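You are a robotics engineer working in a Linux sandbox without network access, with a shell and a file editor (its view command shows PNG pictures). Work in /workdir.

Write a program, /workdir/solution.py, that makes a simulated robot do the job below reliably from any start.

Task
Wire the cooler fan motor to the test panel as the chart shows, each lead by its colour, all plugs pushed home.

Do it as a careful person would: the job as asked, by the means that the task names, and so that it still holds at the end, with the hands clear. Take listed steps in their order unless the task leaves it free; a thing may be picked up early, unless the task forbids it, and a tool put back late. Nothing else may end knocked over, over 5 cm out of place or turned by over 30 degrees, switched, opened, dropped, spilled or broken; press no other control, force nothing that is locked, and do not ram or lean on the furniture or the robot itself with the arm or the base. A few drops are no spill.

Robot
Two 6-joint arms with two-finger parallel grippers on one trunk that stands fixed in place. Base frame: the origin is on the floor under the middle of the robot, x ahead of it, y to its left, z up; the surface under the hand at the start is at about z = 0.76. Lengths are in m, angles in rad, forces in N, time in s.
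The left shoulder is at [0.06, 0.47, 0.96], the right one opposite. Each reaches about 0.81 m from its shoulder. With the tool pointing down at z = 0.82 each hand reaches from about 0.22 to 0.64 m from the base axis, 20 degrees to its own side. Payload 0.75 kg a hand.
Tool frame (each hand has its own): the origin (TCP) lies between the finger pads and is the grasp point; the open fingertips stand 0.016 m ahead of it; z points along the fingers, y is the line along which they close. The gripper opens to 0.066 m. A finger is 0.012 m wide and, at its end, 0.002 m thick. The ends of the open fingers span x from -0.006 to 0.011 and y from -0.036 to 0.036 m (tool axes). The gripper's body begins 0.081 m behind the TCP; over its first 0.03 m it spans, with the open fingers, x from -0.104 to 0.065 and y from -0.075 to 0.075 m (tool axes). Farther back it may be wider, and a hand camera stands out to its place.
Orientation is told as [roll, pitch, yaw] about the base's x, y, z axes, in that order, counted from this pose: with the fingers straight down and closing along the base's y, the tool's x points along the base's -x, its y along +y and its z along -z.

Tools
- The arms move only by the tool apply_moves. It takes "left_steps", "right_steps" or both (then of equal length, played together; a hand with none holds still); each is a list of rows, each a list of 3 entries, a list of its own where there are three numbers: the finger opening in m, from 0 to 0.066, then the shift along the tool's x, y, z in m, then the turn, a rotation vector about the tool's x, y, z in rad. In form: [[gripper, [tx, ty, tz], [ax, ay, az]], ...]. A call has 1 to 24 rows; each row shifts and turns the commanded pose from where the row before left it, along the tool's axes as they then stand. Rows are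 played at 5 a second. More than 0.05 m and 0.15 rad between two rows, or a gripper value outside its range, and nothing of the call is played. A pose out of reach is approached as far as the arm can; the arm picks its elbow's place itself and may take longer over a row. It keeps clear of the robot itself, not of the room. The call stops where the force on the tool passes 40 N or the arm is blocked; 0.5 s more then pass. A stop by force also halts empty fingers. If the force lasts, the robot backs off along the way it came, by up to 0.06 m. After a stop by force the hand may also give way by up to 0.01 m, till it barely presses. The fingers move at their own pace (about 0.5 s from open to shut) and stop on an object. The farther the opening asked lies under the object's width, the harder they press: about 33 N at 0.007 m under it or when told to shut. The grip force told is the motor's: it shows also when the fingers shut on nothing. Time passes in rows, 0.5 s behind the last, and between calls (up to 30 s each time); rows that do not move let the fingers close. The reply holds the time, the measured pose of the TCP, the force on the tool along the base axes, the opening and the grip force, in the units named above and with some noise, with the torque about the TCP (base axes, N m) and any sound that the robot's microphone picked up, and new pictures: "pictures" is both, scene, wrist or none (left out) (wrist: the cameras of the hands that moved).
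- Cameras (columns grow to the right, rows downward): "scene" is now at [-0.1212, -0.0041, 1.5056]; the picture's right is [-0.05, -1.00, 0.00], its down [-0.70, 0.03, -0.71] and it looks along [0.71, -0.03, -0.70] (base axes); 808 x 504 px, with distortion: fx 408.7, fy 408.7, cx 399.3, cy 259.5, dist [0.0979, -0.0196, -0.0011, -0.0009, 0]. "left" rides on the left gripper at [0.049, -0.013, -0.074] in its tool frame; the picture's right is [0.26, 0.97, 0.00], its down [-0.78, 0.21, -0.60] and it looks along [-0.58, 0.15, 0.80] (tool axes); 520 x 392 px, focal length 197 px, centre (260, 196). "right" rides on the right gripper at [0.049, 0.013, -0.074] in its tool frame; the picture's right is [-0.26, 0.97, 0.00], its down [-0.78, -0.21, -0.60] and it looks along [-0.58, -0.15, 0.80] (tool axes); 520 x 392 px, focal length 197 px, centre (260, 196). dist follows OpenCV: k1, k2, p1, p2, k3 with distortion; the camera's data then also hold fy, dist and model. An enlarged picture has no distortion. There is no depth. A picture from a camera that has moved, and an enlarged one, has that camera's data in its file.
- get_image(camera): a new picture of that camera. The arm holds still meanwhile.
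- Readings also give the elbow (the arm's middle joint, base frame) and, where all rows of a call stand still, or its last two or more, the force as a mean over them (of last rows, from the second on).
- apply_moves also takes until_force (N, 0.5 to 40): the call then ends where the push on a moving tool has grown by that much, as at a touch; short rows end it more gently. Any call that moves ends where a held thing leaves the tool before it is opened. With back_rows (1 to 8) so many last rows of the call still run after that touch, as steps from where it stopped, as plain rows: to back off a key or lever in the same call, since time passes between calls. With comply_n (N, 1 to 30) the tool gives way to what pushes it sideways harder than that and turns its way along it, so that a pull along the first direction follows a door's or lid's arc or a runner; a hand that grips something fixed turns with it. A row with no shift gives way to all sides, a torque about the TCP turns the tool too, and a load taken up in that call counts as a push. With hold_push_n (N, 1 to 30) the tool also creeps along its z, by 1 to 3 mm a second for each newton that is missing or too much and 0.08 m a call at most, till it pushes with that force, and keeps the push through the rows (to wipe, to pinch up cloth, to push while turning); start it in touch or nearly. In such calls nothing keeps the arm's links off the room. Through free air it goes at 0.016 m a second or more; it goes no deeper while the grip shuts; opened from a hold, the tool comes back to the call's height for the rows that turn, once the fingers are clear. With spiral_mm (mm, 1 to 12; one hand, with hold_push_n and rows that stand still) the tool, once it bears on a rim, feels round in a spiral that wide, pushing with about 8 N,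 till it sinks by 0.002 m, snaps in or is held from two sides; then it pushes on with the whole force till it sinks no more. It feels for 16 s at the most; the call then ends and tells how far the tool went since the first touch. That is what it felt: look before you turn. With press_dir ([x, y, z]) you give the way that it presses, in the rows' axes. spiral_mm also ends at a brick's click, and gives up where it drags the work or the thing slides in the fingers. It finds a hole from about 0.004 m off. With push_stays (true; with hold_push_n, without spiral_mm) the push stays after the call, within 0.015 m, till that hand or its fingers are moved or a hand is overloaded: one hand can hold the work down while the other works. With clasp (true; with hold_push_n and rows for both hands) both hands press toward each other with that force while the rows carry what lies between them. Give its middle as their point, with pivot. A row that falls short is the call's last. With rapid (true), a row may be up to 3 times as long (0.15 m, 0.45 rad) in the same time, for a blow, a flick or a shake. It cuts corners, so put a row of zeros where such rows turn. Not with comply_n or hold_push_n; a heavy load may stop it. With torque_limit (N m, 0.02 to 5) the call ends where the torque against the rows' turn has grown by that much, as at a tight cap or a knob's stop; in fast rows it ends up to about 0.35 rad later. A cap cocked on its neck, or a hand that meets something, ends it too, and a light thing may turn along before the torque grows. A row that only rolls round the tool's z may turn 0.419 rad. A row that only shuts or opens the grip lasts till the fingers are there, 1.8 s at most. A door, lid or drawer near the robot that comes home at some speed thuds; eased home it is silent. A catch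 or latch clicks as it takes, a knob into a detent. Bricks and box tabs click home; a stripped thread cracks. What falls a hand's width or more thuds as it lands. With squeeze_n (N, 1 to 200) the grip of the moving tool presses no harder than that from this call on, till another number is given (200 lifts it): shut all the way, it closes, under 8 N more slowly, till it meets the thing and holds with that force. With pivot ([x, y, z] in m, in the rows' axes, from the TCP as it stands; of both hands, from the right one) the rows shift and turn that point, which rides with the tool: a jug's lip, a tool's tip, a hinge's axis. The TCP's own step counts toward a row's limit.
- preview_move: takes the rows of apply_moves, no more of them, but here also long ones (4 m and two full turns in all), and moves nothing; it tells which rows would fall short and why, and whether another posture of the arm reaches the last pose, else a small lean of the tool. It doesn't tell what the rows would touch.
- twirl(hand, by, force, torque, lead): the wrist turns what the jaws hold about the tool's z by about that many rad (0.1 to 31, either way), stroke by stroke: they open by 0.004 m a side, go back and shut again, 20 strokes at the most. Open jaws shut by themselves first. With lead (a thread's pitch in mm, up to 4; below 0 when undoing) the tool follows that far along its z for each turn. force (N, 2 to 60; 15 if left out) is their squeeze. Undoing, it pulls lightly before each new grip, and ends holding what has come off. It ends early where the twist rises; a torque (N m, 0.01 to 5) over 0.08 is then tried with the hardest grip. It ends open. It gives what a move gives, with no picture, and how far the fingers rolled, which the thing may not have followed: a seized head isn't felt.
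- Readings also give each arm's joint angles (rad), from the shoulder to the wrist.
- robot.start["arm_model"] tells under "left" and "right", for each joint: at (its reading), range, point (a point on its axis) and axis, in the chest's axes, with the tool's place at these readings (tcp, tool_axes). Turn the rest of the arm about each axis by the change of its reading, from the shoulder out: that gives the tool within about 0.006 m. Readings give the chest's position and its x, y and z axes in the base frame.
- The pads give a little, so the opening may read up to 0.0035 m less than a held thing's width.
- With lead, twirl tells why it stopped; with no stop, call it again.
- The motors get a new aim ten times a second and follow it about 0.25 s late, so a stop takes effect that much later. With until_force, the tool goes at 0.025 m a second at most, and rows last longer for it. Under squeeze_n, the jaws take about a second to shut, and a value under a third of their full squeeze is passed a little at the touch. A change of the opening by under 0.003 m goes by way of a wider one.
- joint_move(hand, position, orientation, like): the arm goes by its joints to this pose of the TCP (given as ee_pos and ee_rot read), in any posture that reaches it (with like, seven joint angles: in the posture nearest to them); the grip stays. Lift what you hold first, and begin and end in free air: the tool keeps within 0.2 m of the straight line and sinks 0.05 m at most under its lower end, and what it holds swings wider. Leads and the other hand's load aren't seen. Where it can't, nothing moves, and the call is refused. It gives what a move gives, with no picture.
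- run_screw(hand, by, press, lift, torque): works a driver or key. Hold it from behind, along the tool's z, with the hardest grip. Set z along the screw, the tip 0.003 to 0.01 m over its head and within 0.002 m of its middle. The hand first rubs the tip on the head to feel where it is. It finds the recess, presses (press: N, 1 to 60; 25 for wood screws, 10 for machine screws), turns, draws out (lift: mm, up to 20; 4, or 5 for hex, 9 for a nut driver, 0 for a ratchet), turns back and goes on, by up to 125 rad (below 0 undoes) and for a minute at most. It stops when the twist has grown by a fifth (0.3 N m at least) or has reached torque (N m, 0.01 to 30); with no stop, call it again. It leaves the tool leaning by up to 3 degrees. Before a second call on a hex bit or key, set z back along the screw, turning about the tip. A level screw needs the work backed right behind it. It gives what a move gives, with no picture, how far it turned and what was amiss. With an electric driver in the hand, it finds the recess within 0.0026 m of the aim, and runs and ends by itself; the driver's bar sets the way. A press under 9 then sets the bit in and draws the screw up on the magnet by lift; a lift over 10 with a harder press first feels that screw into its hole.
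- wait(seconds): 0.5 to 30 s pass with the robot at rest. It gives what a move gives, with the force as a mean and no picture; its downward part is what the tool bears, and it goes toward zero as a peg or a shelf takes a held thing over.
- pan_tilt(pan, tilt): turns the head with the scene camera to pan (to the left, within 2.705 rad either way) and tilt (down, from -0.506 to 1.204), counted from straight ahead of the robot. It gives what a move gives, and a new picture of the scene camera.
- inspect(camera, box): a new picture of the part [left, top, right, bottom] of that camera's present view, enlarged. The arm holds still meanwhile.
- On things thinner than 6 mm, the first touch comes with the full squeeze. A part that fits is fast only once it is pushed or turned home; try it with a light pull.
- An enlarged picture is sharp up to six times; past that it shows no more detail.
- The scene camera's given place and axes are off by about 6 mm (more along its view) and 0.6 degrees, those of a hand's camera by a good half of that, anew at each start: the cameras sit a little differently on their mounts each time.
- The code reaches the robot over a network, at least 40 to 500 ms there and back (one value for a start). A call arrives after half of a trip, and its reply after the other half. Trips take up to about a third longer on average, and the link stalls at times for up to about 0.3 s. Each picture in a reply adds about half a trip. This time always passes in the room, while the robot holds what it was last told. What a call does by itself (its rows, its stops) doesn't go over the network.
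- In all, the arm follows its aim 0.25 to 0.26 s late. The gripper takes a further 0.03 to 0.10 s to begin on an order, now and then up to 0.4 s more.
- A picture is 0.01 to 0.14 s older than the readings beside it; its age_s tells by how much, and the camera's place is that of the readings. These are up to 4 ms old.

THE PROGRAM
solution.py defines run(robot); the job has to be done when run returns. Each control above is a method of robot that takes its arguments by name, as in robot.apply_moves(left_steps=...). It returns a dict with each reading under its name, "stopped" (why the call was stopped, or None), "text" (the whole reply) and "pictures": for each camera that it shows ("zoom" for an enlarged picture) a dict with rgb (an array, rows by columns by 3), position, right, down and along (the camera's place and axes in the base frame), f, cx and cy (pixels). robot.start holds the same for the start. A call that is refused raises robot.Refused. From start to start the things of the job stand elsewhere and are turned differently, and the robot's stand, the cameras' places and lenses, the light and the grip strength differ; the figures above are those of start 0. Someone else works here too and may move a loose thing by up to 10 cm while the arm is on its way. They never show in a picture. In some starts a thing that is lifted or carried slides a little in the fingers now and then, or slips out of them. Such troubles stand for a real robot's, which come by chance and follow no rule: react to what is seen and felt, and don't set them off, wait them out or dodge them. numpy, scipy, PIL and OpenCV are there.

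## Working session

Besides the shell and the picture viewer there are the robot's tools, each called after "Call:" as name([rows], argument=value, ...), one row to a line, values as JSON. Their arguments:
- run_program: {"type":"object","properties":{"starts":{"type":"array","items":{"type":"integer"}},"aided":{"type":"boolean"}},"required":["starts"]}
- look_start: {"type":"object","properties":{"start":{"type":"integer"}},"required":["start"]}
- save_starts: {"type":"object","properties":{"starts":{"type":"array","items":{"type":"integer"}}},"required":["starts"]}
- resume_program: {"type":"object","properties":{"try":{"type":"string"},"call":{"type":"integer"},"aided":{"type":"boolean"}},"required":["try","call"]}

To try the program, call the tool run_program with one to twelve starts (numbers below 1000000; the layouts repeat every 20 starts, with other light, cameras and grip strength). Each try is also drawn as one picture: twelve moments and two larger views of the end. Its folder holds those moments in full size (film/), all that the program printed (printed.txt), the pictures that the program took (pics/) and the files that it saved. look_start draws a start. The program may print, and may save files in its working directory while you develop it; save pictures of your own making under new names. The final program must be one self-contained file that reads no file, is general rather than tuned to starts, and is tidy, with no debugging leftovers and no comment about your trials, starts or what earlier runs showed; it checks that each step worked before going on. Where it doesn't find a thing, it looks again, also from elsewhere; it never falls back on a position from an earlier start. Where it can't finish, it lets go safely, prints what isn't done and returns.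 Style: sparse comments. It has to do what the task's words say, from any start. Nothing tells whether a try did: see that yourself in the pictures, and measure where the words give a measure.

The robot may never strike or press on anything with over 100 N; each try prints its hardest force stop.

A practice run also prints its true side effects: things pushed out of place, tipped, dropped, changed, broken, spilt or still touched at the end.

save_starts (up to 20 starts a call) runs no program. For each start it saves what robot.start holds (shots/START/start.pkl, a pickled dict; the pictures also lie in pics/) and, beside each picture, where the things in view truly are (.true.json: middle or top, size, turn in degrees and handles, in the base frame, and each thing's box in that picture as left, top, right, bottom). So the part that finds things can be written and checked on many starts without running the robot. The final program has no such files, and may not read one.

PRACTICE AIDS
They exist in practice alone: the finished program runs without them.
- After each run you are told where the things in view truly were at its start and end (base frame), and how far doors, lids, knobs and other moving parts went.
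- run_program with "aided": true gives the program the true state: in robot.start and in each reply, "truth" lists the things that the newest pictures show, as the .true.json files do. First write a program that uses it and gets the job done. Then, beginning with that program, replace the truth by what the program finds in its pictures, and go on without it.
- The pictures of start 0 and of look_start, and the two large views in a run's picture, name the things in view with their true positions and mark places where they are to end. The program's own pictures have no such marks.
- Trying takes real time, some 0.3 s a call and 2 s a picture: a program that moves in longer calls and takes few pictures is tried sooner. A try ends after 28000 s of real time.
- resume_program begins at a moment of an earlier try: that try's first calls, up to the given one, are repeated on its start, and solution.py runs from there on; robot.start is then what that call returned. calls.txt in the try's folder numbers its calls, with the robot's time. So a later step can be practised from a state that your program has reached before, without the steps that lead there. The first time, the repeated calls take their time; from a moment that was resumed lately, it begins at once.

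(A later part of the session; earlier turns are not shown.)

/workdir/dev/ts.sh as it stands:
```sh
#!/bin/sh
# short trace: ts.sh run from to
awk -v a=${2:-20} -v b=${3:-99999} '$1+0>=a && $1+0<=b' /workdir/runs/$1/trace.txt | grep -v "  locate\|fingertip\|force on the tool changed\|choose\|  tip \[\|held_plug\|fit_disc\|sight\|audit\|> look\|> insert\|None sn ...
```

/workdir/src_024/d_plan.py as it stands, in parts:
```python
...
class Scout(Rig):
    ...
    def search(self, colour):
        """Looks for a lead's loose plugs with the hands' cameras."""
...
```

```bash
cd /workdir && cat src/[a-e]_*.py > /tmp/fin.py && cat > dev/unused.py <<'EOF'
import ast, sys, collections
src = open(sys.argv[1]).read(); tree = ast.parse(src)
loads = collections.Counter(); 
for n in ast.walk(tree):
    if isinstance(n, ast.Name) and isinstance(n.ctx, ast.Load): loads[n.id] += 1
    if isinstance(n, ast.Attribute) and isinstance(n.ctx, ast.Load): loads[n.attr] += 1
for n in ast.walk(tree):
    if isinstance(n, (ast.FunctionDef, ast.ClassDef)) and not loads[n.name] and n.name not in ('run', '__init__'): print('unused def', n.name)
    if isinstance(n, ast.Attribute) and isinstance(n.ctx, ast.Store) and not loads[n.attr]: print('unused attr', n.attr, n.lineno)
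    if isinstance(n, (ast.Import, ast.ImportFrom)):
        for a in n.names:
            if not loads[a.asname or a.name]: print('unused import', a.name)
    if isinstance(n, ast.FunctionDef):
        ld = {m.id for m in ast.walk(n) if isinstance(m, ast.Name) and isinstance(m.ctx, ast.Load)}
        st = {m.id for m in ast.walk(n) if isinstance(m, ast.Name) and isinstance(m.ctx, ast.Store)} | {a.arg for a in n.args.args}
        for v in st - ld - {'_', 'self'}: print('unused local', n.name, v)
for n in tree.body:
    if isinstance(n, ast.Assign):
        for m in ast.walk(n):
            if isinstance(m, ast.Name) and isinstance(m.ctx, ast.Store) and not loads[m.id]: print('unused global', m.id)
L = src.split('\n')
print('lines', len(L), 'over 120:', sum(len(l) > 120 for l in L), 'max', max(map(len, L)), 'comments', sum('#' in l for l in L))
for i, l in enumerate(L, 1):
    if len(l) > 120: print(i, len(l), l.strip()[:60])
EOF
python3 dev/unused.py /tmp/fin.py; grep -n "#" /tmp/fin.py | cut -c1-150; cat dev/ed.py; sed -n 1,40p dev/fk.py
```

```text
unused local __init__ mask
unused local drawn_out rot
unused global _
lines 1779 over 120: 13 max 130 comments 13
381 123 return ramp((np.minimum(r, g) - b) / (g + 8) + 0.18 * ramp(g
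499 124 return centre + s[:, None] * axis + r[:, None] * (np.cos(ang
598 121 fits.append(fit_plug(view, colour, start, level_frame(axis),
643 121 pixel, *ends = views[0].project(p + (corner + np.array([[0, 
789 128 found += [post_distance(local, [0.075, 0], r, top) for r, to
808 126 return np.minimum(np.minimum(platform, FLANK - np.abs(centre
864 126 return self.follow(hand, path[1:half + 1], pace, **options) 
978 127 return self.world.settle(View(self.robot.inspect(camera=hand
1044 128 if len(hits) >= max(enough, 2) and not (self.located and nor
1511 125 return level_frame(self.world.frame(name)[1]) @ (p + rot @ (
1540 130 self.hold(hand, COLOUR[name], Plug(held.centre + drop * rot[
1548 124 if tip[0] > -0.003 or self.nudge(hand, name, 0.0007 + 0.0018
1590 127 force = self.nudge(hand, name, -0.0005 - 0.001 * free, tip[1
9:# Leads in working order: the two sockets of each, and its length between the plugs.
18:FLANK = 0.585  # the arms keep within the robot's own half width, clear of walls
19:# A plug, measured from the middle of its body.
363:# The ways in which a plug of a colour may show.
553:# Where a lying plug shows its colour and where it does not, in its own axes.
993:# Before a socket the plug waits low and nose up, so that its wire stays off the robot's platform.
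995:# To ease a unit back at a socket: how far to its left the fingers push, their opening, and how far ahead
996:# the socket must be for the loops to hang clear of the platform. No socket is shifted by more than LEEWAY.
1388:            # Shut fingers pass between the wires, and part them as they open.
1399:        # A pin that lies under a seated plug is drawn out from there first.
1495:        # The farther out the camera sits, the more its own finger hides, and the hand steps aside for it.
1566:            # A pin that enters goes on under a growing push; one on the rim stops dead, but may slip in when eased.
1621:            # Meeting the face early or late tells how far off the plug was judged along the line of sight.
def sub(f,a,b):
    f='/workdir/'+f; s=open(f).read(); assert s.count(a)==1,(f,a,s.count(a)); open(f,'w').write(s.replace(a,b))
def cut(f,a,b,new):
    f='/workdir/'+f; s=open(f).read(); i=s.index(a); j=s.index(b,i) if b else len(s); open(f,'w').write(s[:i]+new+s[j:])
A,B,C,D,E='src/a_base.py','src/b_vision.py','src/c_motion.py','src/d_plan.py','src/e_job.py'
import sys,pickle,time,json,glob; import numpy as np
src=open('dev/fake.py').read(); exec(src[:src.index("n=int(sys.argv[1])")])
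Rig.FRICTION=Rig.FRICTION*0.01
class T:
    def may_be_filled(s,p): return np.zeros(p.shape[:-1],bool)
    leads={}; edge=0.21
_reply=Fake.reply
def reply(s,stopped=None,**k):
    r=_reply(s,stopped,**k)
    for h in HANDS: r[h+'_force']=np.zeros(3)
    return r
Fake.reply=reply
def stats(J,F):
    C=np.array([(J.clearance(h,q,w,close=True),J.leeway(h,q,w),J.arms[h].slack(q),-abs(J.arms[h].forward(q)[2][2,1])) for h,q,w in F.path]); F.path=[]
    return 'clr %.3f lee %.3f slk %.2f elb %.2f'%tuple(C.min(0))
for n in map(int,sys.argv[1:]):
    F=Fake(n); REC[0]=rec=Recorder(F); J=Job(rec); J.table=T(); J.located=True; TT={}; PL={c:[] for c in CHART}
    for f in glob.glob(f'shots/{n}/pics/*true.json'):
        for t in json.load(open(f))['things']: TT[(t['name'],tuple(t['centre']))]=t
    for (nm,c),t in TT.items():
        for u,nn,dep in(('panel','fan test panel',0.0625),('motor','cooler fan motor',0.065)):
            if nm==nn: yaw=np.radians(t['yaw']+90); J.world.reset(u,[*(np.array(c)-dep*heading(yaw))[:2],yaw])
        if 'banana' in nm:
            col=nm.split()[0]; ax=heading(np.radians(t['yaw']+(-90 if col in('yellow','blue') else 90))); PL[col].append(Plug(np.array(c)-0.002*ax,ax,1))
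    for h in HANDS: J.park(h)
    V=[]
    J.glance=lambda h:V.append(h[0]); J.sight=lambda v,l:{}; fingertip=lambda v,s:(0,0,0); J.world.settle=lambda v:v
    for h in HANDS: J.calibrate(h)
    print(n,'cal',''.join(V),stats(J,F))
    J.places={u:J.world.socket(u) for u in OWNER}
    for u in 2*list(EASING):
        x0=J.world.socket(u).copy()
        try: did=J.make_room(u)
        except Setback as e: print(e)
        if F.path: print(n,u,'%.3f'%x0[0],F.path[-1][0],'moved %.3f'%norm(J.world.socket(u)-x0),'tilt %d'%np.degrees(np.arccos(-J.tool(F.path[-1][0])[1][2,2])),stats(J,F))
        elif x0[0]<EASING[u][2]-0.008: print(n,u,'%.3f'%x0[0],'NOT MOVED')
        for h in HANDS: J.park(h)
        F.path=[]
    for c in CHART:
        O=[]; plan=J.choose(c,PL[c],PL[c])
```

```bash
cd /workdir && awk '$1+0>=288 && $1+0<=421' runs/024_start154/trace.txt | grep -v "locate\|socketed\|TRUTH\|UNITS\|sight\|approach" | sed 's/(view, [a-z]*, Plug([^)]*))//; s/  */ /g; s/\[ /[/g; s/ \[\]//' | cut -c1-130
```

```text
 288 > insert (right, black, N)
 292 held_plug -> Plug([1.8 0.2 15.9],[-0.82 0. 0.58],0.71)
 292 fit_disc (view, [0.3632 0.007 0.802 ], [0.0101 0.9999 0. ], 0.0080) -> ([0.3632 0.007 0.8022], 0.6500)
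 294 held_plug -> Plug([1.9 0.5 13. ],[-0.83 0.03 0.55],0.74)
 294 fit_disc (view, [0.3632 0.007 0.802 ], [0.0102 0.9999 0. ], 0.0040) -> ([0.3632 0.0068 0.8022], 0.4750)
 296 tip [-9.6 1.2 0.6] F [0.5 3.5 2.3]
 297 tip [-9.1 -0.3 -1.1] F [0.5 3.4 2.3]
 298 tip [-7.6 -1.1 -1.3] F [-1.1 -3.1 2.2]
 299 tip [-6.8 -1.7 -1.5] F [-1.6 -5.8 1.3]
 300 tip [-6.3 -0.7 -0.7] F [-3.2 -9. 1.3]
 301 tip [-4.3 1.1 1.3] F [-2.7 -9.4 1.6]
 302 tip [-3.1 -1. -0.6] F [0.1 2.4 2. ]
 303 tip [-1.7 -2.4 -2.6] F [-0.9 -3.1 3.6]
 304 tip [-1.3 -0.8 -3.1] F [-3.1 -10.5 1.8]
 305 tip [2. -2.8 -2.5] F [-3.6 -8.7 1.1]
 306 tip [2.4 -0.5 -1. ] F [-7.3 -11.4 1.7]
 307 tip [2.6 0.7 -0.5] F [-7.9 -12.1 2. ]
 308 tip [2.6 0.9 -0.5] F [-5.7 -5.2 1. ]
 309 tip [2.5 1. -0.5] F [-5.6 -2.5 2.3]
 310 tip [2.5 1. -0.6] F [-4.5 -1.1 1.1]
 311 tip [2.2 1.1 -0.8] F [-0.9 -1.3 0.5]
 311 push (right, N, [-0. -0.0003]) -> rim
 314 held_plug -> Plug([2.4 0.3 14.9],[-0.81 0.01 0.59],0.68)
 314 fit_disc (view, [0.3632 0.0069 0.802 ], [0.0103 0.9999 0. ], 0.0080) -> ([0.3632 0.0068 0.8015], 0.6500)
 316 held_plug -> Plug([1.8 0.4 13. ],[-0.84 0.03 0.54],0.74)
 316 fit_disc (view, [0.3624 0.0069 0.802 ], [0.0062 1. 0. ], 0.0040) -> ([0.3624 0.0069 0.8023], 0.5500)
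 318 tip [-9.3 1.8 1.7] F [-0.3 0.4 2. ]
 319 tip [-8.6 -0.5 0.1] F [1.1 3. 2. ]
 320 tip [-7.3 -1.1 -1. ] F [-2.5 -4. 2.7]
 321 tip [-4.8 -1.1 0.1] F [-3.6 -11.4 1.1]
 322 tip [-3.4 -0.3 0. ] F [-3.2 -8.8 1.8]
 323 tip [-0.2 -0.6 -0.5] F [-3.7 -9.5 2.2]
 324 tip [2.4 -0.4 -0.4] F [-3.9 -9.4 1.6]
 325 tip [3.2 0.6 -0.1] F [-2.7 -5.7 2.2]
 326 tip [3.4 0.7 -0.2] F [-5.9 -5.3 1.8]
 327 tip [3.4 0.7 -0.4] F [-7.5 -7.5 2.3]
 328 tip [3.6 0.8 -0.3] F [-9.9 -3.9 3.2]
 329 tip [3.6 0.8 -0.2] F [-12.5 -3.5 3.2]
 330 tip [3.4 1.1 -0.3] F [-16. -1.7 5.3]
 331 tip [3.1 1.8 -0.7] F [0.6 5.6 -0.4]
 331 push (right, N, [-0.0002 -0.0001]) -> rim
 333 tip [-11.9 -1.5 0.2] F [-1.5 -5.8 -1.3]
 334 tip [-11.6 -0.8 1.5] F [-2.3 -6.1 -1. ]
 335 tip [-9.9 0.9 3. ] F [-1.8 -5.3 0.8]
 336 tip [-9.2 2.1 3.5] F [0.5 1.6 2.3]
 337 tip [-8.4 0.6 1.8] F [1. 2.5 3. ]
 338 tip [-7.9 0.1 0.7] F [-0. 0.9 2.3]
 339 tip [-6.7 -0.8 -0.8] F [-2.4 -5.5 3.2]
 340 tip [-5.2 -1.6 -0.8] F [-3.5 -7.4 3.8]
 341 tip [-3.3 -1.6 -0.7] F [-1.8 -8.2 2.8]
 342 tip [-2.9 0.2 0.6] F [-1.5 -10.5 1.9]
 343 tip [0.3 -1.1 -0.4] F [-2.6 -9. 2.7]
 344 tip [0.3 0.5 -0.9] F [-5.8 -9.8 1.6]
 345 tip [0.4 0.9 -0.9] F [-5.4 -9.1 0.8]
 346 tip [0.5 0.9 -0.9] F [-6.3 -5.6 1.5]
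 347 tip [0.5 0.8 -0.9] F [-4.6 -0.6 0.6]
 348 tip [0.4 0.9 -1. ] F [-4.1 0.8 0.7]
 349 tip [0.4 0.9 -1. ] F [-2. 7.3 -0.8]
 350 tip [0.2 -0.5 -1.8] F [-1.2 -2.9 -1.4]
 350 push (right, N, [-0.0002 -0.0001]) -> rim
 353 held_plug -> Plug([2.3 0.3 14.8],[-0.81 0.01 0.58],0.71)
 353 fit_disc (view, [0.3626 0.0069 0.802 ], [0.0069 1. 0. ], 0.0080) -> ([0.3626 0.007 0.802 ], 0.6500)
 355 held_plug -> Plug([2. 0.2 13.5],[-0.84 0.02 0.54],0.68)
 355 fit_disc (view, [0.3626 0.0069 0.802 ], [0.0071 1. 0. ], 0.0040) -> ([0.3626 0.0069 0.802 ], 0.4750)
 357 tip [-9.7 -0.6 0.4] F [1. 3. 2.1]
 358 tip [-9.3 -1.3 -0.2] F [-1.7 -4.1 2.7]
 359 tip [-7.2 -2.7 -1.3] F [-2.7 -5.6 3.4]
 360 tip [-6.3 -1. -1. ] F [-2.3 -9.6 2.2]
 361 tip [-6. 0. -0.3] F [-2.9 -10.1 0.7]
 362 tip [-3.6 -0.1 0.3] F [-3.2 -9.8 0.9]
 363 tip [-0.9 -0.6 0.2] F [-2.5 -8.9 2.3]
 364 tip [1.8 -0.2 0.3] F [-3.3 -9.3 2.4]
 365 tip [3.4 -0.1 0.3] F [-3.6 -8.6 2.7]
 366 tip [3.8 0.7 0.4] F [-4.9 -7.5 3.5]
 367 tip [3.9 0.9 0.5] F [-9. -12.7 3.1]
 368 tip [4. 1. 0.6] F [-9.8 -4.9 5.9]
 369 tip [4.5 1.3 0.9] F [-12.6 -3.4 6.5]
 370 tip [4. 1. 0.7] F [-2.6 -6.1 -0.4]
 370 push (right, N, [-0.0002 0.0001]) -> rim
 372 tip [-11.4 -1.6 -0.1] F [0.5 0.5 -2.6]
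 373 tip [-10.5 -1.4 0.5] F [-2.1 -5.7 -1.6]
 374 tip [-8.8 0.1 2.8] F [-2.5 -6.5 -0.3]
 375 tip [-7.8 -0. 3.3] F [-2.1 -7.7 1.2]
 376 tip [-6.7 -0.6 2.2] F [-3.6 -6.9 3.1]
 377 tip [-6.4 0.2 1.6] F [-2.3 -6.8 3.1]
 378 tip [-5. -0.4 -0.2] F [-2.7 -6.5 2.9]
 379 tip [-2.7 -1.3 -0.4] F [-3.7 -9. 3.2]
 380 tip [-0.4 0.2 -0.8] F [-4.6 -9.8 2.8]
 381 tip [-0.5 0.5 -0.9] F [-5.2 -9.4 1.8]
 382 tip [-0.2 1.3 -1.1] F [-3.9 -1.2 2.2]
 383 tip [-0.2 1.3 -1.3] F [-4.8 1.2 1.1]
 384 tip [-0.1 1.4 -1.4] F [-3.3 7.3 0.7]
 385 tip [-0.1 1.5 -1.6] F [-2.6 10.3 -0.4]
 386 tip [-0.4 0.3 -2.7] F [0.2 13.3 -3.8]
 387 tip [-0.5 -0.1 -3.1] F [0.1 -2.5 -0.7]
 387 push (right, N, [-0.0002 0.0001]) -> rim
 390 held_plug -> Plug([2.4 0.6 12.3],[-0.84 0.03 0.54],0.69)
 390 fit_disc (view, [0.3626 0.0069 0.802 ], [0.0072 1. 0. ], 0.0080) -> ([0.3626 0.007 0.8021], 0.6500)
 392 held_plug -> Plug([3.1 0.2 13.2],[-0.82 -0. 0.57],0.60)
 392 fit_disc (view, [0.3628 0.0069 0.802 ], [0.0083 1. 0. ], 0.0040) -> ([0.3628 0.0071 0.802 ], 0.4750)
 394 tip [-11.6 0.8 0.5] F [0.2 0.7 2.6]
 395 tip [-9.9 -0.5 -0.2] F [0.5 2.2 2.2]
 396 tip [-8. -1.9 -1.6] F [-2.6 -7.8 2. ]
 397 tip [-7.6 -1.3 -1.4] F [-3. -8.7 2.3]
 398 tip [-7.3 0.3 -0.2] F [-2.5 -9.4 1.7]
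 399 tip [-5. 1. 0.4] F [-2.4 -9.5 2.8]
 400 tip [-2.9 0.9 -0.5] F [1.1 5.1 1.2]
 401 tip [-0.4 -1.1 -1.2] F [1. 6.3 -0.3]
 402 tip [0.6 -1.9 -1.5] F [-1.1 -5.4 0.1]
 403 tip [1.7 -2.4 -1.7] F [-3.1 -6.2 -0.6]
 404 tip [3.4 -0.3 0.7] F [-3. -6.5 -0.3]
 405 tip [3.9 -0.1 0.7] F [-6. -10.7 -0.5]
 406 tip [4.9 -0.1 0.9] F [-5.8 -5.4 -1.3]
 407 tip [6.3 -0.2 0.8] F [-8.8 -7.3 -0.5]
 408 tip [9. 0. 0.7] F [-9.4 -6.4 -1.6]
 409 tip [10.5 0.2 0.9] F [-11. -9.7 0.1]
 410 tip [10.7 0.3 0.8] F [-12.9 -9.2 1. ]
 411 tip [10.8 0.2 0.6] F [1.8 3.9 0.8]
 411 > regrip (right, N)
 414 tip [9.3 -0.4 -0.4] F [-1.8 5.4 -0.9]
 415 tip [9.5 -0.1 -0.3] F [-4.5 5.6 1.2]
 416 tip [9.4 -0. -0.2] F [-7.7 -1. 0.2]
 417 tip [9.6 -0. -0.1] F [-10.8 -1.2 0.6]
 418 tip [10.5 -0.1 -0.4] F [-11.1 3.9 0.5]
 419 tip [10.9 -0.1 -0.2] F [-14.7 1.7 -1. ]
 420 ! None snap 
 420 tip [13.6 -0.1 -0. ] F [-14.3 3.6 -3.2]
 421 tip [13.9 -0.1 -0.5] F [4.3 11.4 0.6]
 421 push (right, N, [-0.0002 0.0001]) -> home
```

```bash
cd /workdir && cat > dev/rims.py <<'EOF'
import re, sys, glob, numpy as np
tot = 0; first = 0
for run in sys.argv[1:]:
  for d in sorted(glob.glob('runs/%s_*' % run)):
    L = open(d + '/trace.txt').read().split('\n'); tips = []; seq = []
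    for l in L:
        if '> insert' in l: tips, seq = [], []; name = l.split('insert')[1]
        m = re.search(r'tip \[([-\d. ]+)\] F', l)
        if m: tips.append(np.array(m[1].split(), float))
        m = re.search(r'push \(.*\[(.*)\]\) -> (\w+)', l)
        if m:
            aim = 1e3 * np.array(m[1].split(), float); T = np.array(tips); tips = []
            if m[2] == 'home':
                i = np.argmax(T[:, 0] > 1.0); seq.append('HOME aim(%.1f,%.1f) in(%.1f,%.1f)' % (*aim, *T[i, 1:])); tot += 1; first += len(seq) == 1
                if len(seq) > 1: print(d[5:], name); [print('     ', s) for s in seq]
            else:
                i = np.argmax(T[:, 0] > T[-2, 0] - 0.7)
                seq.append('%s aim(%.1f,%.1f) met(%.1f|%.1f,%.1f) before(%.1f,%.1f) after(%.1f,%.1f)' % (m[2], *aim, *T[i], *T[-2, 1:], *T[-1, 1:]))
print(first, 'of', tot, 'at the first push')
EOF
python3 dev/rims.py 022 024
```

```text
022_start142  (right, black, N)
      stuck aim(-0.0,-0.3) met(5.2|-0.0,0.5) before(-0.0,0.5) after(0.1,-0.1)
      rim aim(-0.8,-0.7) met(5.2|-1.9,-1.7) before(-2.3,-2.0) after(-2.5,-2.4)
      rim aim(-0.8,-0.7) met(0.7|-2.8,-1.5) before(-0.9,-2.2) after(-0.9,-2.1)
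      HOME aim(-1.0,-0.1) in(-1.1,0.7)
022_start149  (right, red, L)
      rim aim(-0.0,0.3) met(1.7|-0.2,0.7) before(-0.0,0.6) after(-0.0,-0.0)
      stuck aim(0.2,1.1) met(20.6|-4.1,4.1) before(-4.1,4.1) after(-3.8,4.1)
      HOME aim(0.2,1.1) in(0.9,0.8)
024_start154  (right, black, N)
      rim aim(-0.0,-0.3) met(2.0|-2.8,-2.5) before(1.0,-0.6) after(1.1,-0.8)
      rim aim(-0.2,-0.1) met(3.2|0.6,-0.1) before(1.1,-0.3) after(1.8,-0.7)
      rim aim(-0.2,-0.1) met(0.3|-1.1,-0.4) before(0.9,-1.0) after(-0.5,-1.8)
      rim aim(-0.2,0.1) met(3.9|0.9,0.5) before(1.3,0.9) after(1.0,0.7)
      rim aim(-0.2,0.1) met(-0.4|0.2,-0.8) before(0.3,-2.7) after(-0.1,-3.1)
      HOME aim(-0.2,0.1) in(-2.4,-1.7)
024_start155  (left, yellow, RUN)
      stuck aim(-0.0,0.3) met(27.3|10.9,0.4) before(10.9,0.4) after(11.6,0.2)
      HOME aim(-0.0,0.3) in(0.4,-0.0)
024_start157  (left, yellow, OUT)
      rim aim(-0.0,0.3) met(2.0|-0.0,1.0) before(-0.0,1.6) after(-0.1,0.7)
      HOME aim(0.2,-0.5) in(-0.5,0.4)
024_start158  (right, red, IN)
      rim aim(-0.0,0.3) met(2.5|1.3,-2.2) before(-0.4,-1.4) after(-0.2,-1.5)
      HOME aim(-0.0,0.5) in(-1.0,0.3)
024_start160  (right, black, N)
      stuck aim(-0.0,-0.3) met(1.5|4.0,6.1) before(4.0,6.1) after(4.0,5.9)
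      HOME aim(-0.0,-0.3) in(0.3,-0.7)
024_start162  (right, black, N)
      rim aim(-0.0,-0.3) met(5.0|1.3,1.7) before(1.5,1.8) after(1.7,1.9)
      rim aim(-0.0,-0.3) met(1.1|0.3,0.5) before(-0.1,-2.1) after(1.5,-1.6)
      rim aim(-0.0,-0.1) met(2.5|-0.2,0.7) before(1.9,-1.1) after(2.0,-1.7)
      HOME aim(-0.0,-0.1) in(1.3,0.7)
024_start162  (left, black, COM)
      rim aim(-0.0,-0.3) met(1.8|-1.1,-0.2) before(-0.7,-1.8) after(-0.6,-1.8)
      HOME aim(-0.0,-0.1) in(0.0,1.5)
190 of 199 at the first push
```

```bash
cd /workdir && awk '/> insert \(left, yellow, RUN/{p=1} p{print} /RUN.*-> home/{exit}' runs/024_start155/trace.txt | grep -v "locate\|socketed\|TRUTH\|UNITS\|sight\|approach" | sed 's/(view, [a-z]*, Plug([^)]*))//; s/  */ /g; s/\[ /[/g; s/ \[\]//' | cut -c1-130
```

```text
 39 > insert (left, yellow, RUN)
 43 held_plug -> Plug([2. 0.8 11.8],[-0.95 -0. 0.3 ],0.98)
 43 fit_disc (view, [0.3973 0.2479 0.802 ], [0.099 0.9951 0. ], 0.0080) -> ([0.3973 0.2488 0.8027], 0.6500)
 45 held_plug -> Plug([2.2 0.1 11.3],[-0.94 0.01 0.33],1.00)
 45 fit_disc (view, [0.3976 0.2479 0.802 ], [0.0996 0.995 0. ], 0.0040) -> ([0.3975 0.2475 0.8019], 0.8000)
 47 tip [-9.4 0.1 1.2] F [-3.1 1.8 -1.1]
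 48 tip [-6.2 -1. 2.6] F [-4.2 2.1 2.5]
 49 tip [-4. 0.9 2. ] F [-2.9 1.1 2.7]
 50 tip [-4.3 1.2 0.8] F [-4.4 3.7 2.3]
 51 tip [-4.4 1. -1.2] F [-5. 2.7 2.6]
 52 tip [-3.1 -1.2 -0.1] F [-4.1 3.3 -1.5]
 53 tip [-1.9 -1.1 0.7] F [-2.9 1.3 0. ]
 54 tip [-0.4 -0.3 1.1] F [-4.3 1.8 0.8]
 55 tip [1.6 -0.3 0.6] F [-6.5 4.6 0.9]
 56 tip [3.4 0.2 -0.6] F [-6.5 3.8 0.9]
 57 tip [4.8 0.1 -0.5] F [-9.1 4.5 1.1]
 58 tip [7.9 0. -0.7] F [-9.7 4.3 1. ]
 59 tip [9.5 -0.1 -0.4] F [-10. 3.3 2.8]
 60 tip [10.3 -0.1 -0.5] F [-14.3 5.4 5.5]
 61 tip [13.4 -0. -0.4] F [-14.3 4.8 3.2]
 62 tip [14.9 0. -0.5] F [-15.2 5.9 3.8]
 63 tip [14.9 0.1 -0.6] F [-3. -0.9 5.1]
 63 > regrip (left, RUN)
 66 tip [14.1 -0.5 -0.7] F [-6.7 1.7 -0.7]
 67 tip [14.2 -0.6 -0.6] F [-11.9 4.1 0.1]
 68 tip [14.2 -0.5 -0.7] F [-12.8 3.2 1.4]
 69 tip [14.3 -0.5 -0.7] F [-15.6 1.6 4.7]
 70 tip [14.6 -0.4 -0.7] F [-25.6 6.1 6.1]
 71 tip [14.6 -0.6 -0.8] F [-26.4 4.3 6.9]
 72 tip [14.8 -0.3 -0.9] F [-24.2 3.1 6. ]
 73 tip [16.5 0.6 -0.6] F [-23.1 3.2 1.2]
 74 tip [27.3 10.9 0.4] F [-14.3 4.3 -6.4]
 75 tip [28. 11.6 0.2] F [-1.6 2. 1.8]
 75 push (left, RUN, [-0. 0.0003]) -> stuck
 76 ! None pop 
 78 held_plug -> Plug([1.6 0.3 10.9],[-0.93 -0.01 0.38],1.00)
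 78 fit_disc (view, [0.3977 0.2479 0.802 ], [0.0998 0.995 0. ], 0.0080) -> ([0.3985 0.2563 0.8066], 0.5000)
 80 held_plug -> Plug([2.2 0.1 10.8],[-0.92 -0.01 0.38],1.00)
 80 fit_disc (view, [0.4036 0.2557 0.802 ], [0.1153 0.9933 0. ], 0.0040) -> ([0.4037 0.2565 0.8024], 0.8000)
 82 tip [-8.2 1.5 0.7] F [-2.9 2.6 -0.4]
 83 tip [-5.5 0.2 2.7] F [-4.9 3.3 1.9]
 84 tip [-3.6 -0.5 1.7] F [-3.2 2.9 4. ]
 85 tip [-0.8 -0.4 1.6] F [-3.3 1.4 3. ]
 86 tip [0.1 0.3 0.5] F [-4.7 2.5 3.5]
 87 tip [3.3 0.4 -0. ] F [-5.9 3.2 2.7]
 88 tip [4.6 0.5 -0.8] F [-6.7 3.6 0.9]
 89 tip [6.3 0.6 -1.2] F [-9.1 5.6 2.2]
 90 tip [9. 0.3 -1. ] F [-8.3 4.3 1.5]
 91 tip [9.8 0.7 -0.9] F [-11.7 5.7 4.1]
 92 tip [11.1 0.4 -0.9] F [-12.2 4.7 8.8]
 93 tip [11.4 0.4 -0.9] F [-16.6 6. 9.2]
 94 tip [12.5 0.1 -1. ] F [-19.4 5.8 7.2]
 95 tip [12.7 0.3 -1. ] F [-7. 2.7 6.3]
 95 > regrip (left, RUN)
 98 tip [12.4 0.2 -1.8] F [-13.8 5.8 6. ]
 99 tip [12.7 0.2 -1.9] F [-12.3 2.9 5.9]
 100 tip [12.8 0.2 -2. ] F [-14.8 3.5 4.7]
 101 tip [13.6 0.2 -1.8] F [-14.6 1.5 3.6]
 102 ! None snap 
 102 tip [15.4 0.2 -1.7] F [-18.1 3.7 -0.3]
 103 tip [15.4 0.4 -1.8] F [-7.1 3.4 3.3]
 103 push (left, RUN, [-0. 0.0003]) -> home
```

```bash
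cd /workdir && ls runs | cut -c1-3 | uniq -c | tr '\n' ' '; echo; for f in runs/01[0-9]_*/printed.txt runs/02*/printed.txt; do sed "s|^|$(echo $f | cut -d/ -f2) |" $f; done | grep -v "^[^ ]* *$" | grep -i "slip\|not where\|badly\|did not close\|get through\|came down\|CRASH\|Not done" | sed 's/_start/ /' | awk '{k=$1" "$2; $1="";$2=""; a[k]=a[k] ";" $0} END{for(k in a) print k, substr(a[k],1,230)}' | sort
```

```text
      1 002       1 003       1 004       1 005       3 006       1 007       1 008       3 009       4 010       4 011       3 012       4 013       5 014       6 015      12 016       1 017       8 018      10 019      12 020      10 021      12 022       1 023      12 024 
011 13 ;  the yellow plug is not where it was seen;  raise Setback(f'the {colour} plug is not where it was seen');  <run_path>.Setback: the yellow plug is not where it was seen
011 2 ;  the plug slipped out of the fingers;  raise Setback('the plug slipped out of the fingers');  <run_path>.Setback: the plug slipped out of the fingers
013 0 ;  the fingers came down on something;  the fingers came down on something;  COM is not where it was seen;  Not done: the black lead is not plugged into N.
013 12 ;  the blue plug is not where it was seen;  the fingers did not close on the blue plug alone;  the blue plug is not where it was seen;  Not done: the blue lead is not plugged into START.
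013 13 ;  the plug slipped out of the fingers;  the plug slipped out of the fingers;  the black plug is not where it was seen;  the black plug is not where it was seen;  the black plug is not where it was seen;  Not done: the blue lead i
013 2 ;  the black plug is not where it was seen;  the black plug is not where it was seen;  the black plug is not where it was seen;  the right arm did not get through;  the right arm did not get through;  the right arm did not get thr
014 12 ;  COM is not where it was seen
014 13 ;  Not done: the blue lead is not plugged into 2.5 uF.;  Not done: the black lead is not plugged into COM.
014 2 ;  Not done: the blue lead is not plugged into 2.5 uF.;  Not done: the black lead is not plugged into COM.;  Not done: the red lead is not plugged into L.
014 6 ;  the black plug is not where it was seen;  the black plug is not where it was seen;  the black plug is not where it was seen;  Not done: the black lead is not plugged into COM.
014 8 ;  COM is not where it was seen;  COM is not where it was seen;  Not done: the black lead is not plugged into COM.
015 21 ;  the right arm did not get through;  the plug slipped out of the fingers;  Not done: the black lead is not plugged into N.;  Not done: the black lead is not plugged into COM.
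015 26 ;  the yellow plug sits badly in the fingers;  CRASH Setback('the left arm did not get through')
015 36 ;  the black plug sits badly in the fingers;  the black plug is not where it was seen
016 41 ;  START is not where it was seen;  START is not where it was seen;  the black plug is not where it was seen;  Not done: the black lead is not plugged into COM.
016 42 ;  the fingers did not close on the yellow plug alone;  the right arm did not get through;  the right arm did not get through;  the right arm did not get through
016 43 ;  the right arm did not get through
016 44 ;  the fingers came down on something;  the fingers came down on something;  the fingers came down on something;  the fingers came down on something;  the fingers came down on something;  the fingers came down on something;  the f
016 45 ;  the left arm did not get through;  the fingers did not close on the yellow plug alone;  the fingers did not close on the yellow plug alone;  the yellow plug sits badly in the fingers;  the fingers came down on something;  the f
016 56 ;  the fingers did not close on the yellow plug alone;  the fingers did not close on the yellow plug alone;  the fingers did not close on the yellow plug alone;  the fingers did not close on the yellow plug alone;  the fingers did
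018 61 ;  RUN is not where it was seen;  RUN is not where it was seen;  START is not where it was seen;  Not done: the yellow lead is not plugged into RUN.;  Not done: the yellow lead is not plugged into OUT.;  Not done: the blue lead is
018 62 ;  the yellow plug sits badly in the fingers;  the black plug sits badly in the fingers
018 64 ;  the fingers came down on something;  the yellow plug is not where it was seen;  the yellow plug is not where it was seen;  the yellow plug is not where it was seen
018 65 ;  the fingers came down on something
019 80 ;  the yellow plug sits badly in the fingers
019 88 ;  the fingers came down on something
019 91 ;  the fingers came down on something
019 92 ;  the fingers did not close on the yellow plug alone;  the yellow plug sits badly in the fingers;  the fingers came down on something
019 98 ;  the fingers did not close on the blue plug alone
020 103 ;  the yellow plug is not where it was seen;  the yellow plug sits badly in the fingers;  the left arm did not get through;  Not done: the yellow lead is not plugged into OUT.
020 104 ;  the yellow plug is not where it was seen;  the yellow plug is not where it was seen;  the yellow plug is not where it was seen;  the yellow plug is not where it was seen;  the yellow plug is not where it was seen;  the yellow p
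020 108 ;  the fingers came down on something
020 109 ;  the black plug is not where it was seen;  the black plug is not where it was seen;  the right arm did not get through
021 104 ;  the yellow plug sits badly in the fingers
021 121 ;  the left arm did not get through
021 122 ;  the fingers did not close on the black plug alone;  the fingers did not close on the black plug alone;  the fingers did not close on the black plug alone
021 130 ;  the blue plug sits badly in the fingers
022 151 ;  the blue plug sits badly in the fingers
024 158 ;  the black plug sits badly in the fingers
```

```bash
cd /workdir && dev/ts.sh 024_start158 230 400; grep -n "held_plug" runs/024_start158/trace.txt | sed 's/(view, [a-z]*, Plug([^)]*))//' | sed -n 12,24p | cut -c1-120
```

```text
 256 > regrip (right, N)
 265 ! stopped in row 2 (right hand): the arm was blocked; the commanded pose is now the measured one snap 
 266 push (right, N, [-0. -0.0003]) -> home
 272 next_lead () -> black
 272 > pick (black, 3.0 left t36 s24 [329.8 132.4 765.8],[0.9 0.45 -0. ],0.97) COM))
 276 STRAYS 25 blocking 0 t>=14 h 36-44
 281 td -> -0.0015
 289 > lay (left, black)
 292 td -> -0.0016
 298 next_lead () -> black
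 298 > pick (black, 1.7 left t31 s12 [362.2 107.7 765.8],[0.96 0.28 -0. ],0.93) COM))
 303 td -> -0.0017
 334 push (left, COM, [-0. -0.0003]) -> home
 340 next_lead () -> red
 340 > pick (red, 1.0 right t26 s0 [291. -303. 765.9],[-0.12 0.99 0. ],1.00) IN))
 345 td -> -0.0014
 373 push (right, IN, [-0. 0.0003]) -> rim
 398 > regrip (right, IN)
179: 183   held_plug  -> Plug([-2.  -0.2 14.6],[-0.9   0.    0.44],0.88)
221: 224   held_plug  -> Plug([-0.1  0.  14.9],[-0.91 -0.03  0.4 ],0.86)
227: 235   held_plug  -> Plug([ 1.   0.3 14.6],[-0.91 -0.01  0.41],0.86)
229: 237   held_plug  -> Plug([ 1.   0.3 14.5],[-0.91 -0.01  0.41],0.86)
273: 285   held_plug  -> Plug([-4.2  0.4 15.4],[-0.79  0.03  0.61],0.54)
277: 289   held_plug  -> Plug([10.3 -0.2 -1.3],[-0.32  0.09  0.94],0.54)
296: 307   held_plug  -> Plug([ 0.2  0.6 14.3],[-0.86  0.01  0.51],0.79)
300: 311   held_plug  -> Plug([-1.   0.4 15.4],[-0.86 -0.    0.51],0.82)
302: 313   held_plug  -> Plug([-0.8 -0.1 15.7],[-0.87 -0.    0.5 ],0.76)
338: 348   held_plug  -> Plug([ 0.2  1.  11.5],[-0.9  -0.01  0.44],0.98)
342: 355   held_plug  -> Plug([-0.   0.4 12. ],[-0.89  0.    0.45],0.92)
344: 357   held_plug  -> Plug([-0.3  0.5 12.3],[-0.9   0.    0.44],0.92)
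362: 376   held_plug  -> Plug([-0.4  0.3 12.1],[-0.9  -0.    0.44],0.92)
```

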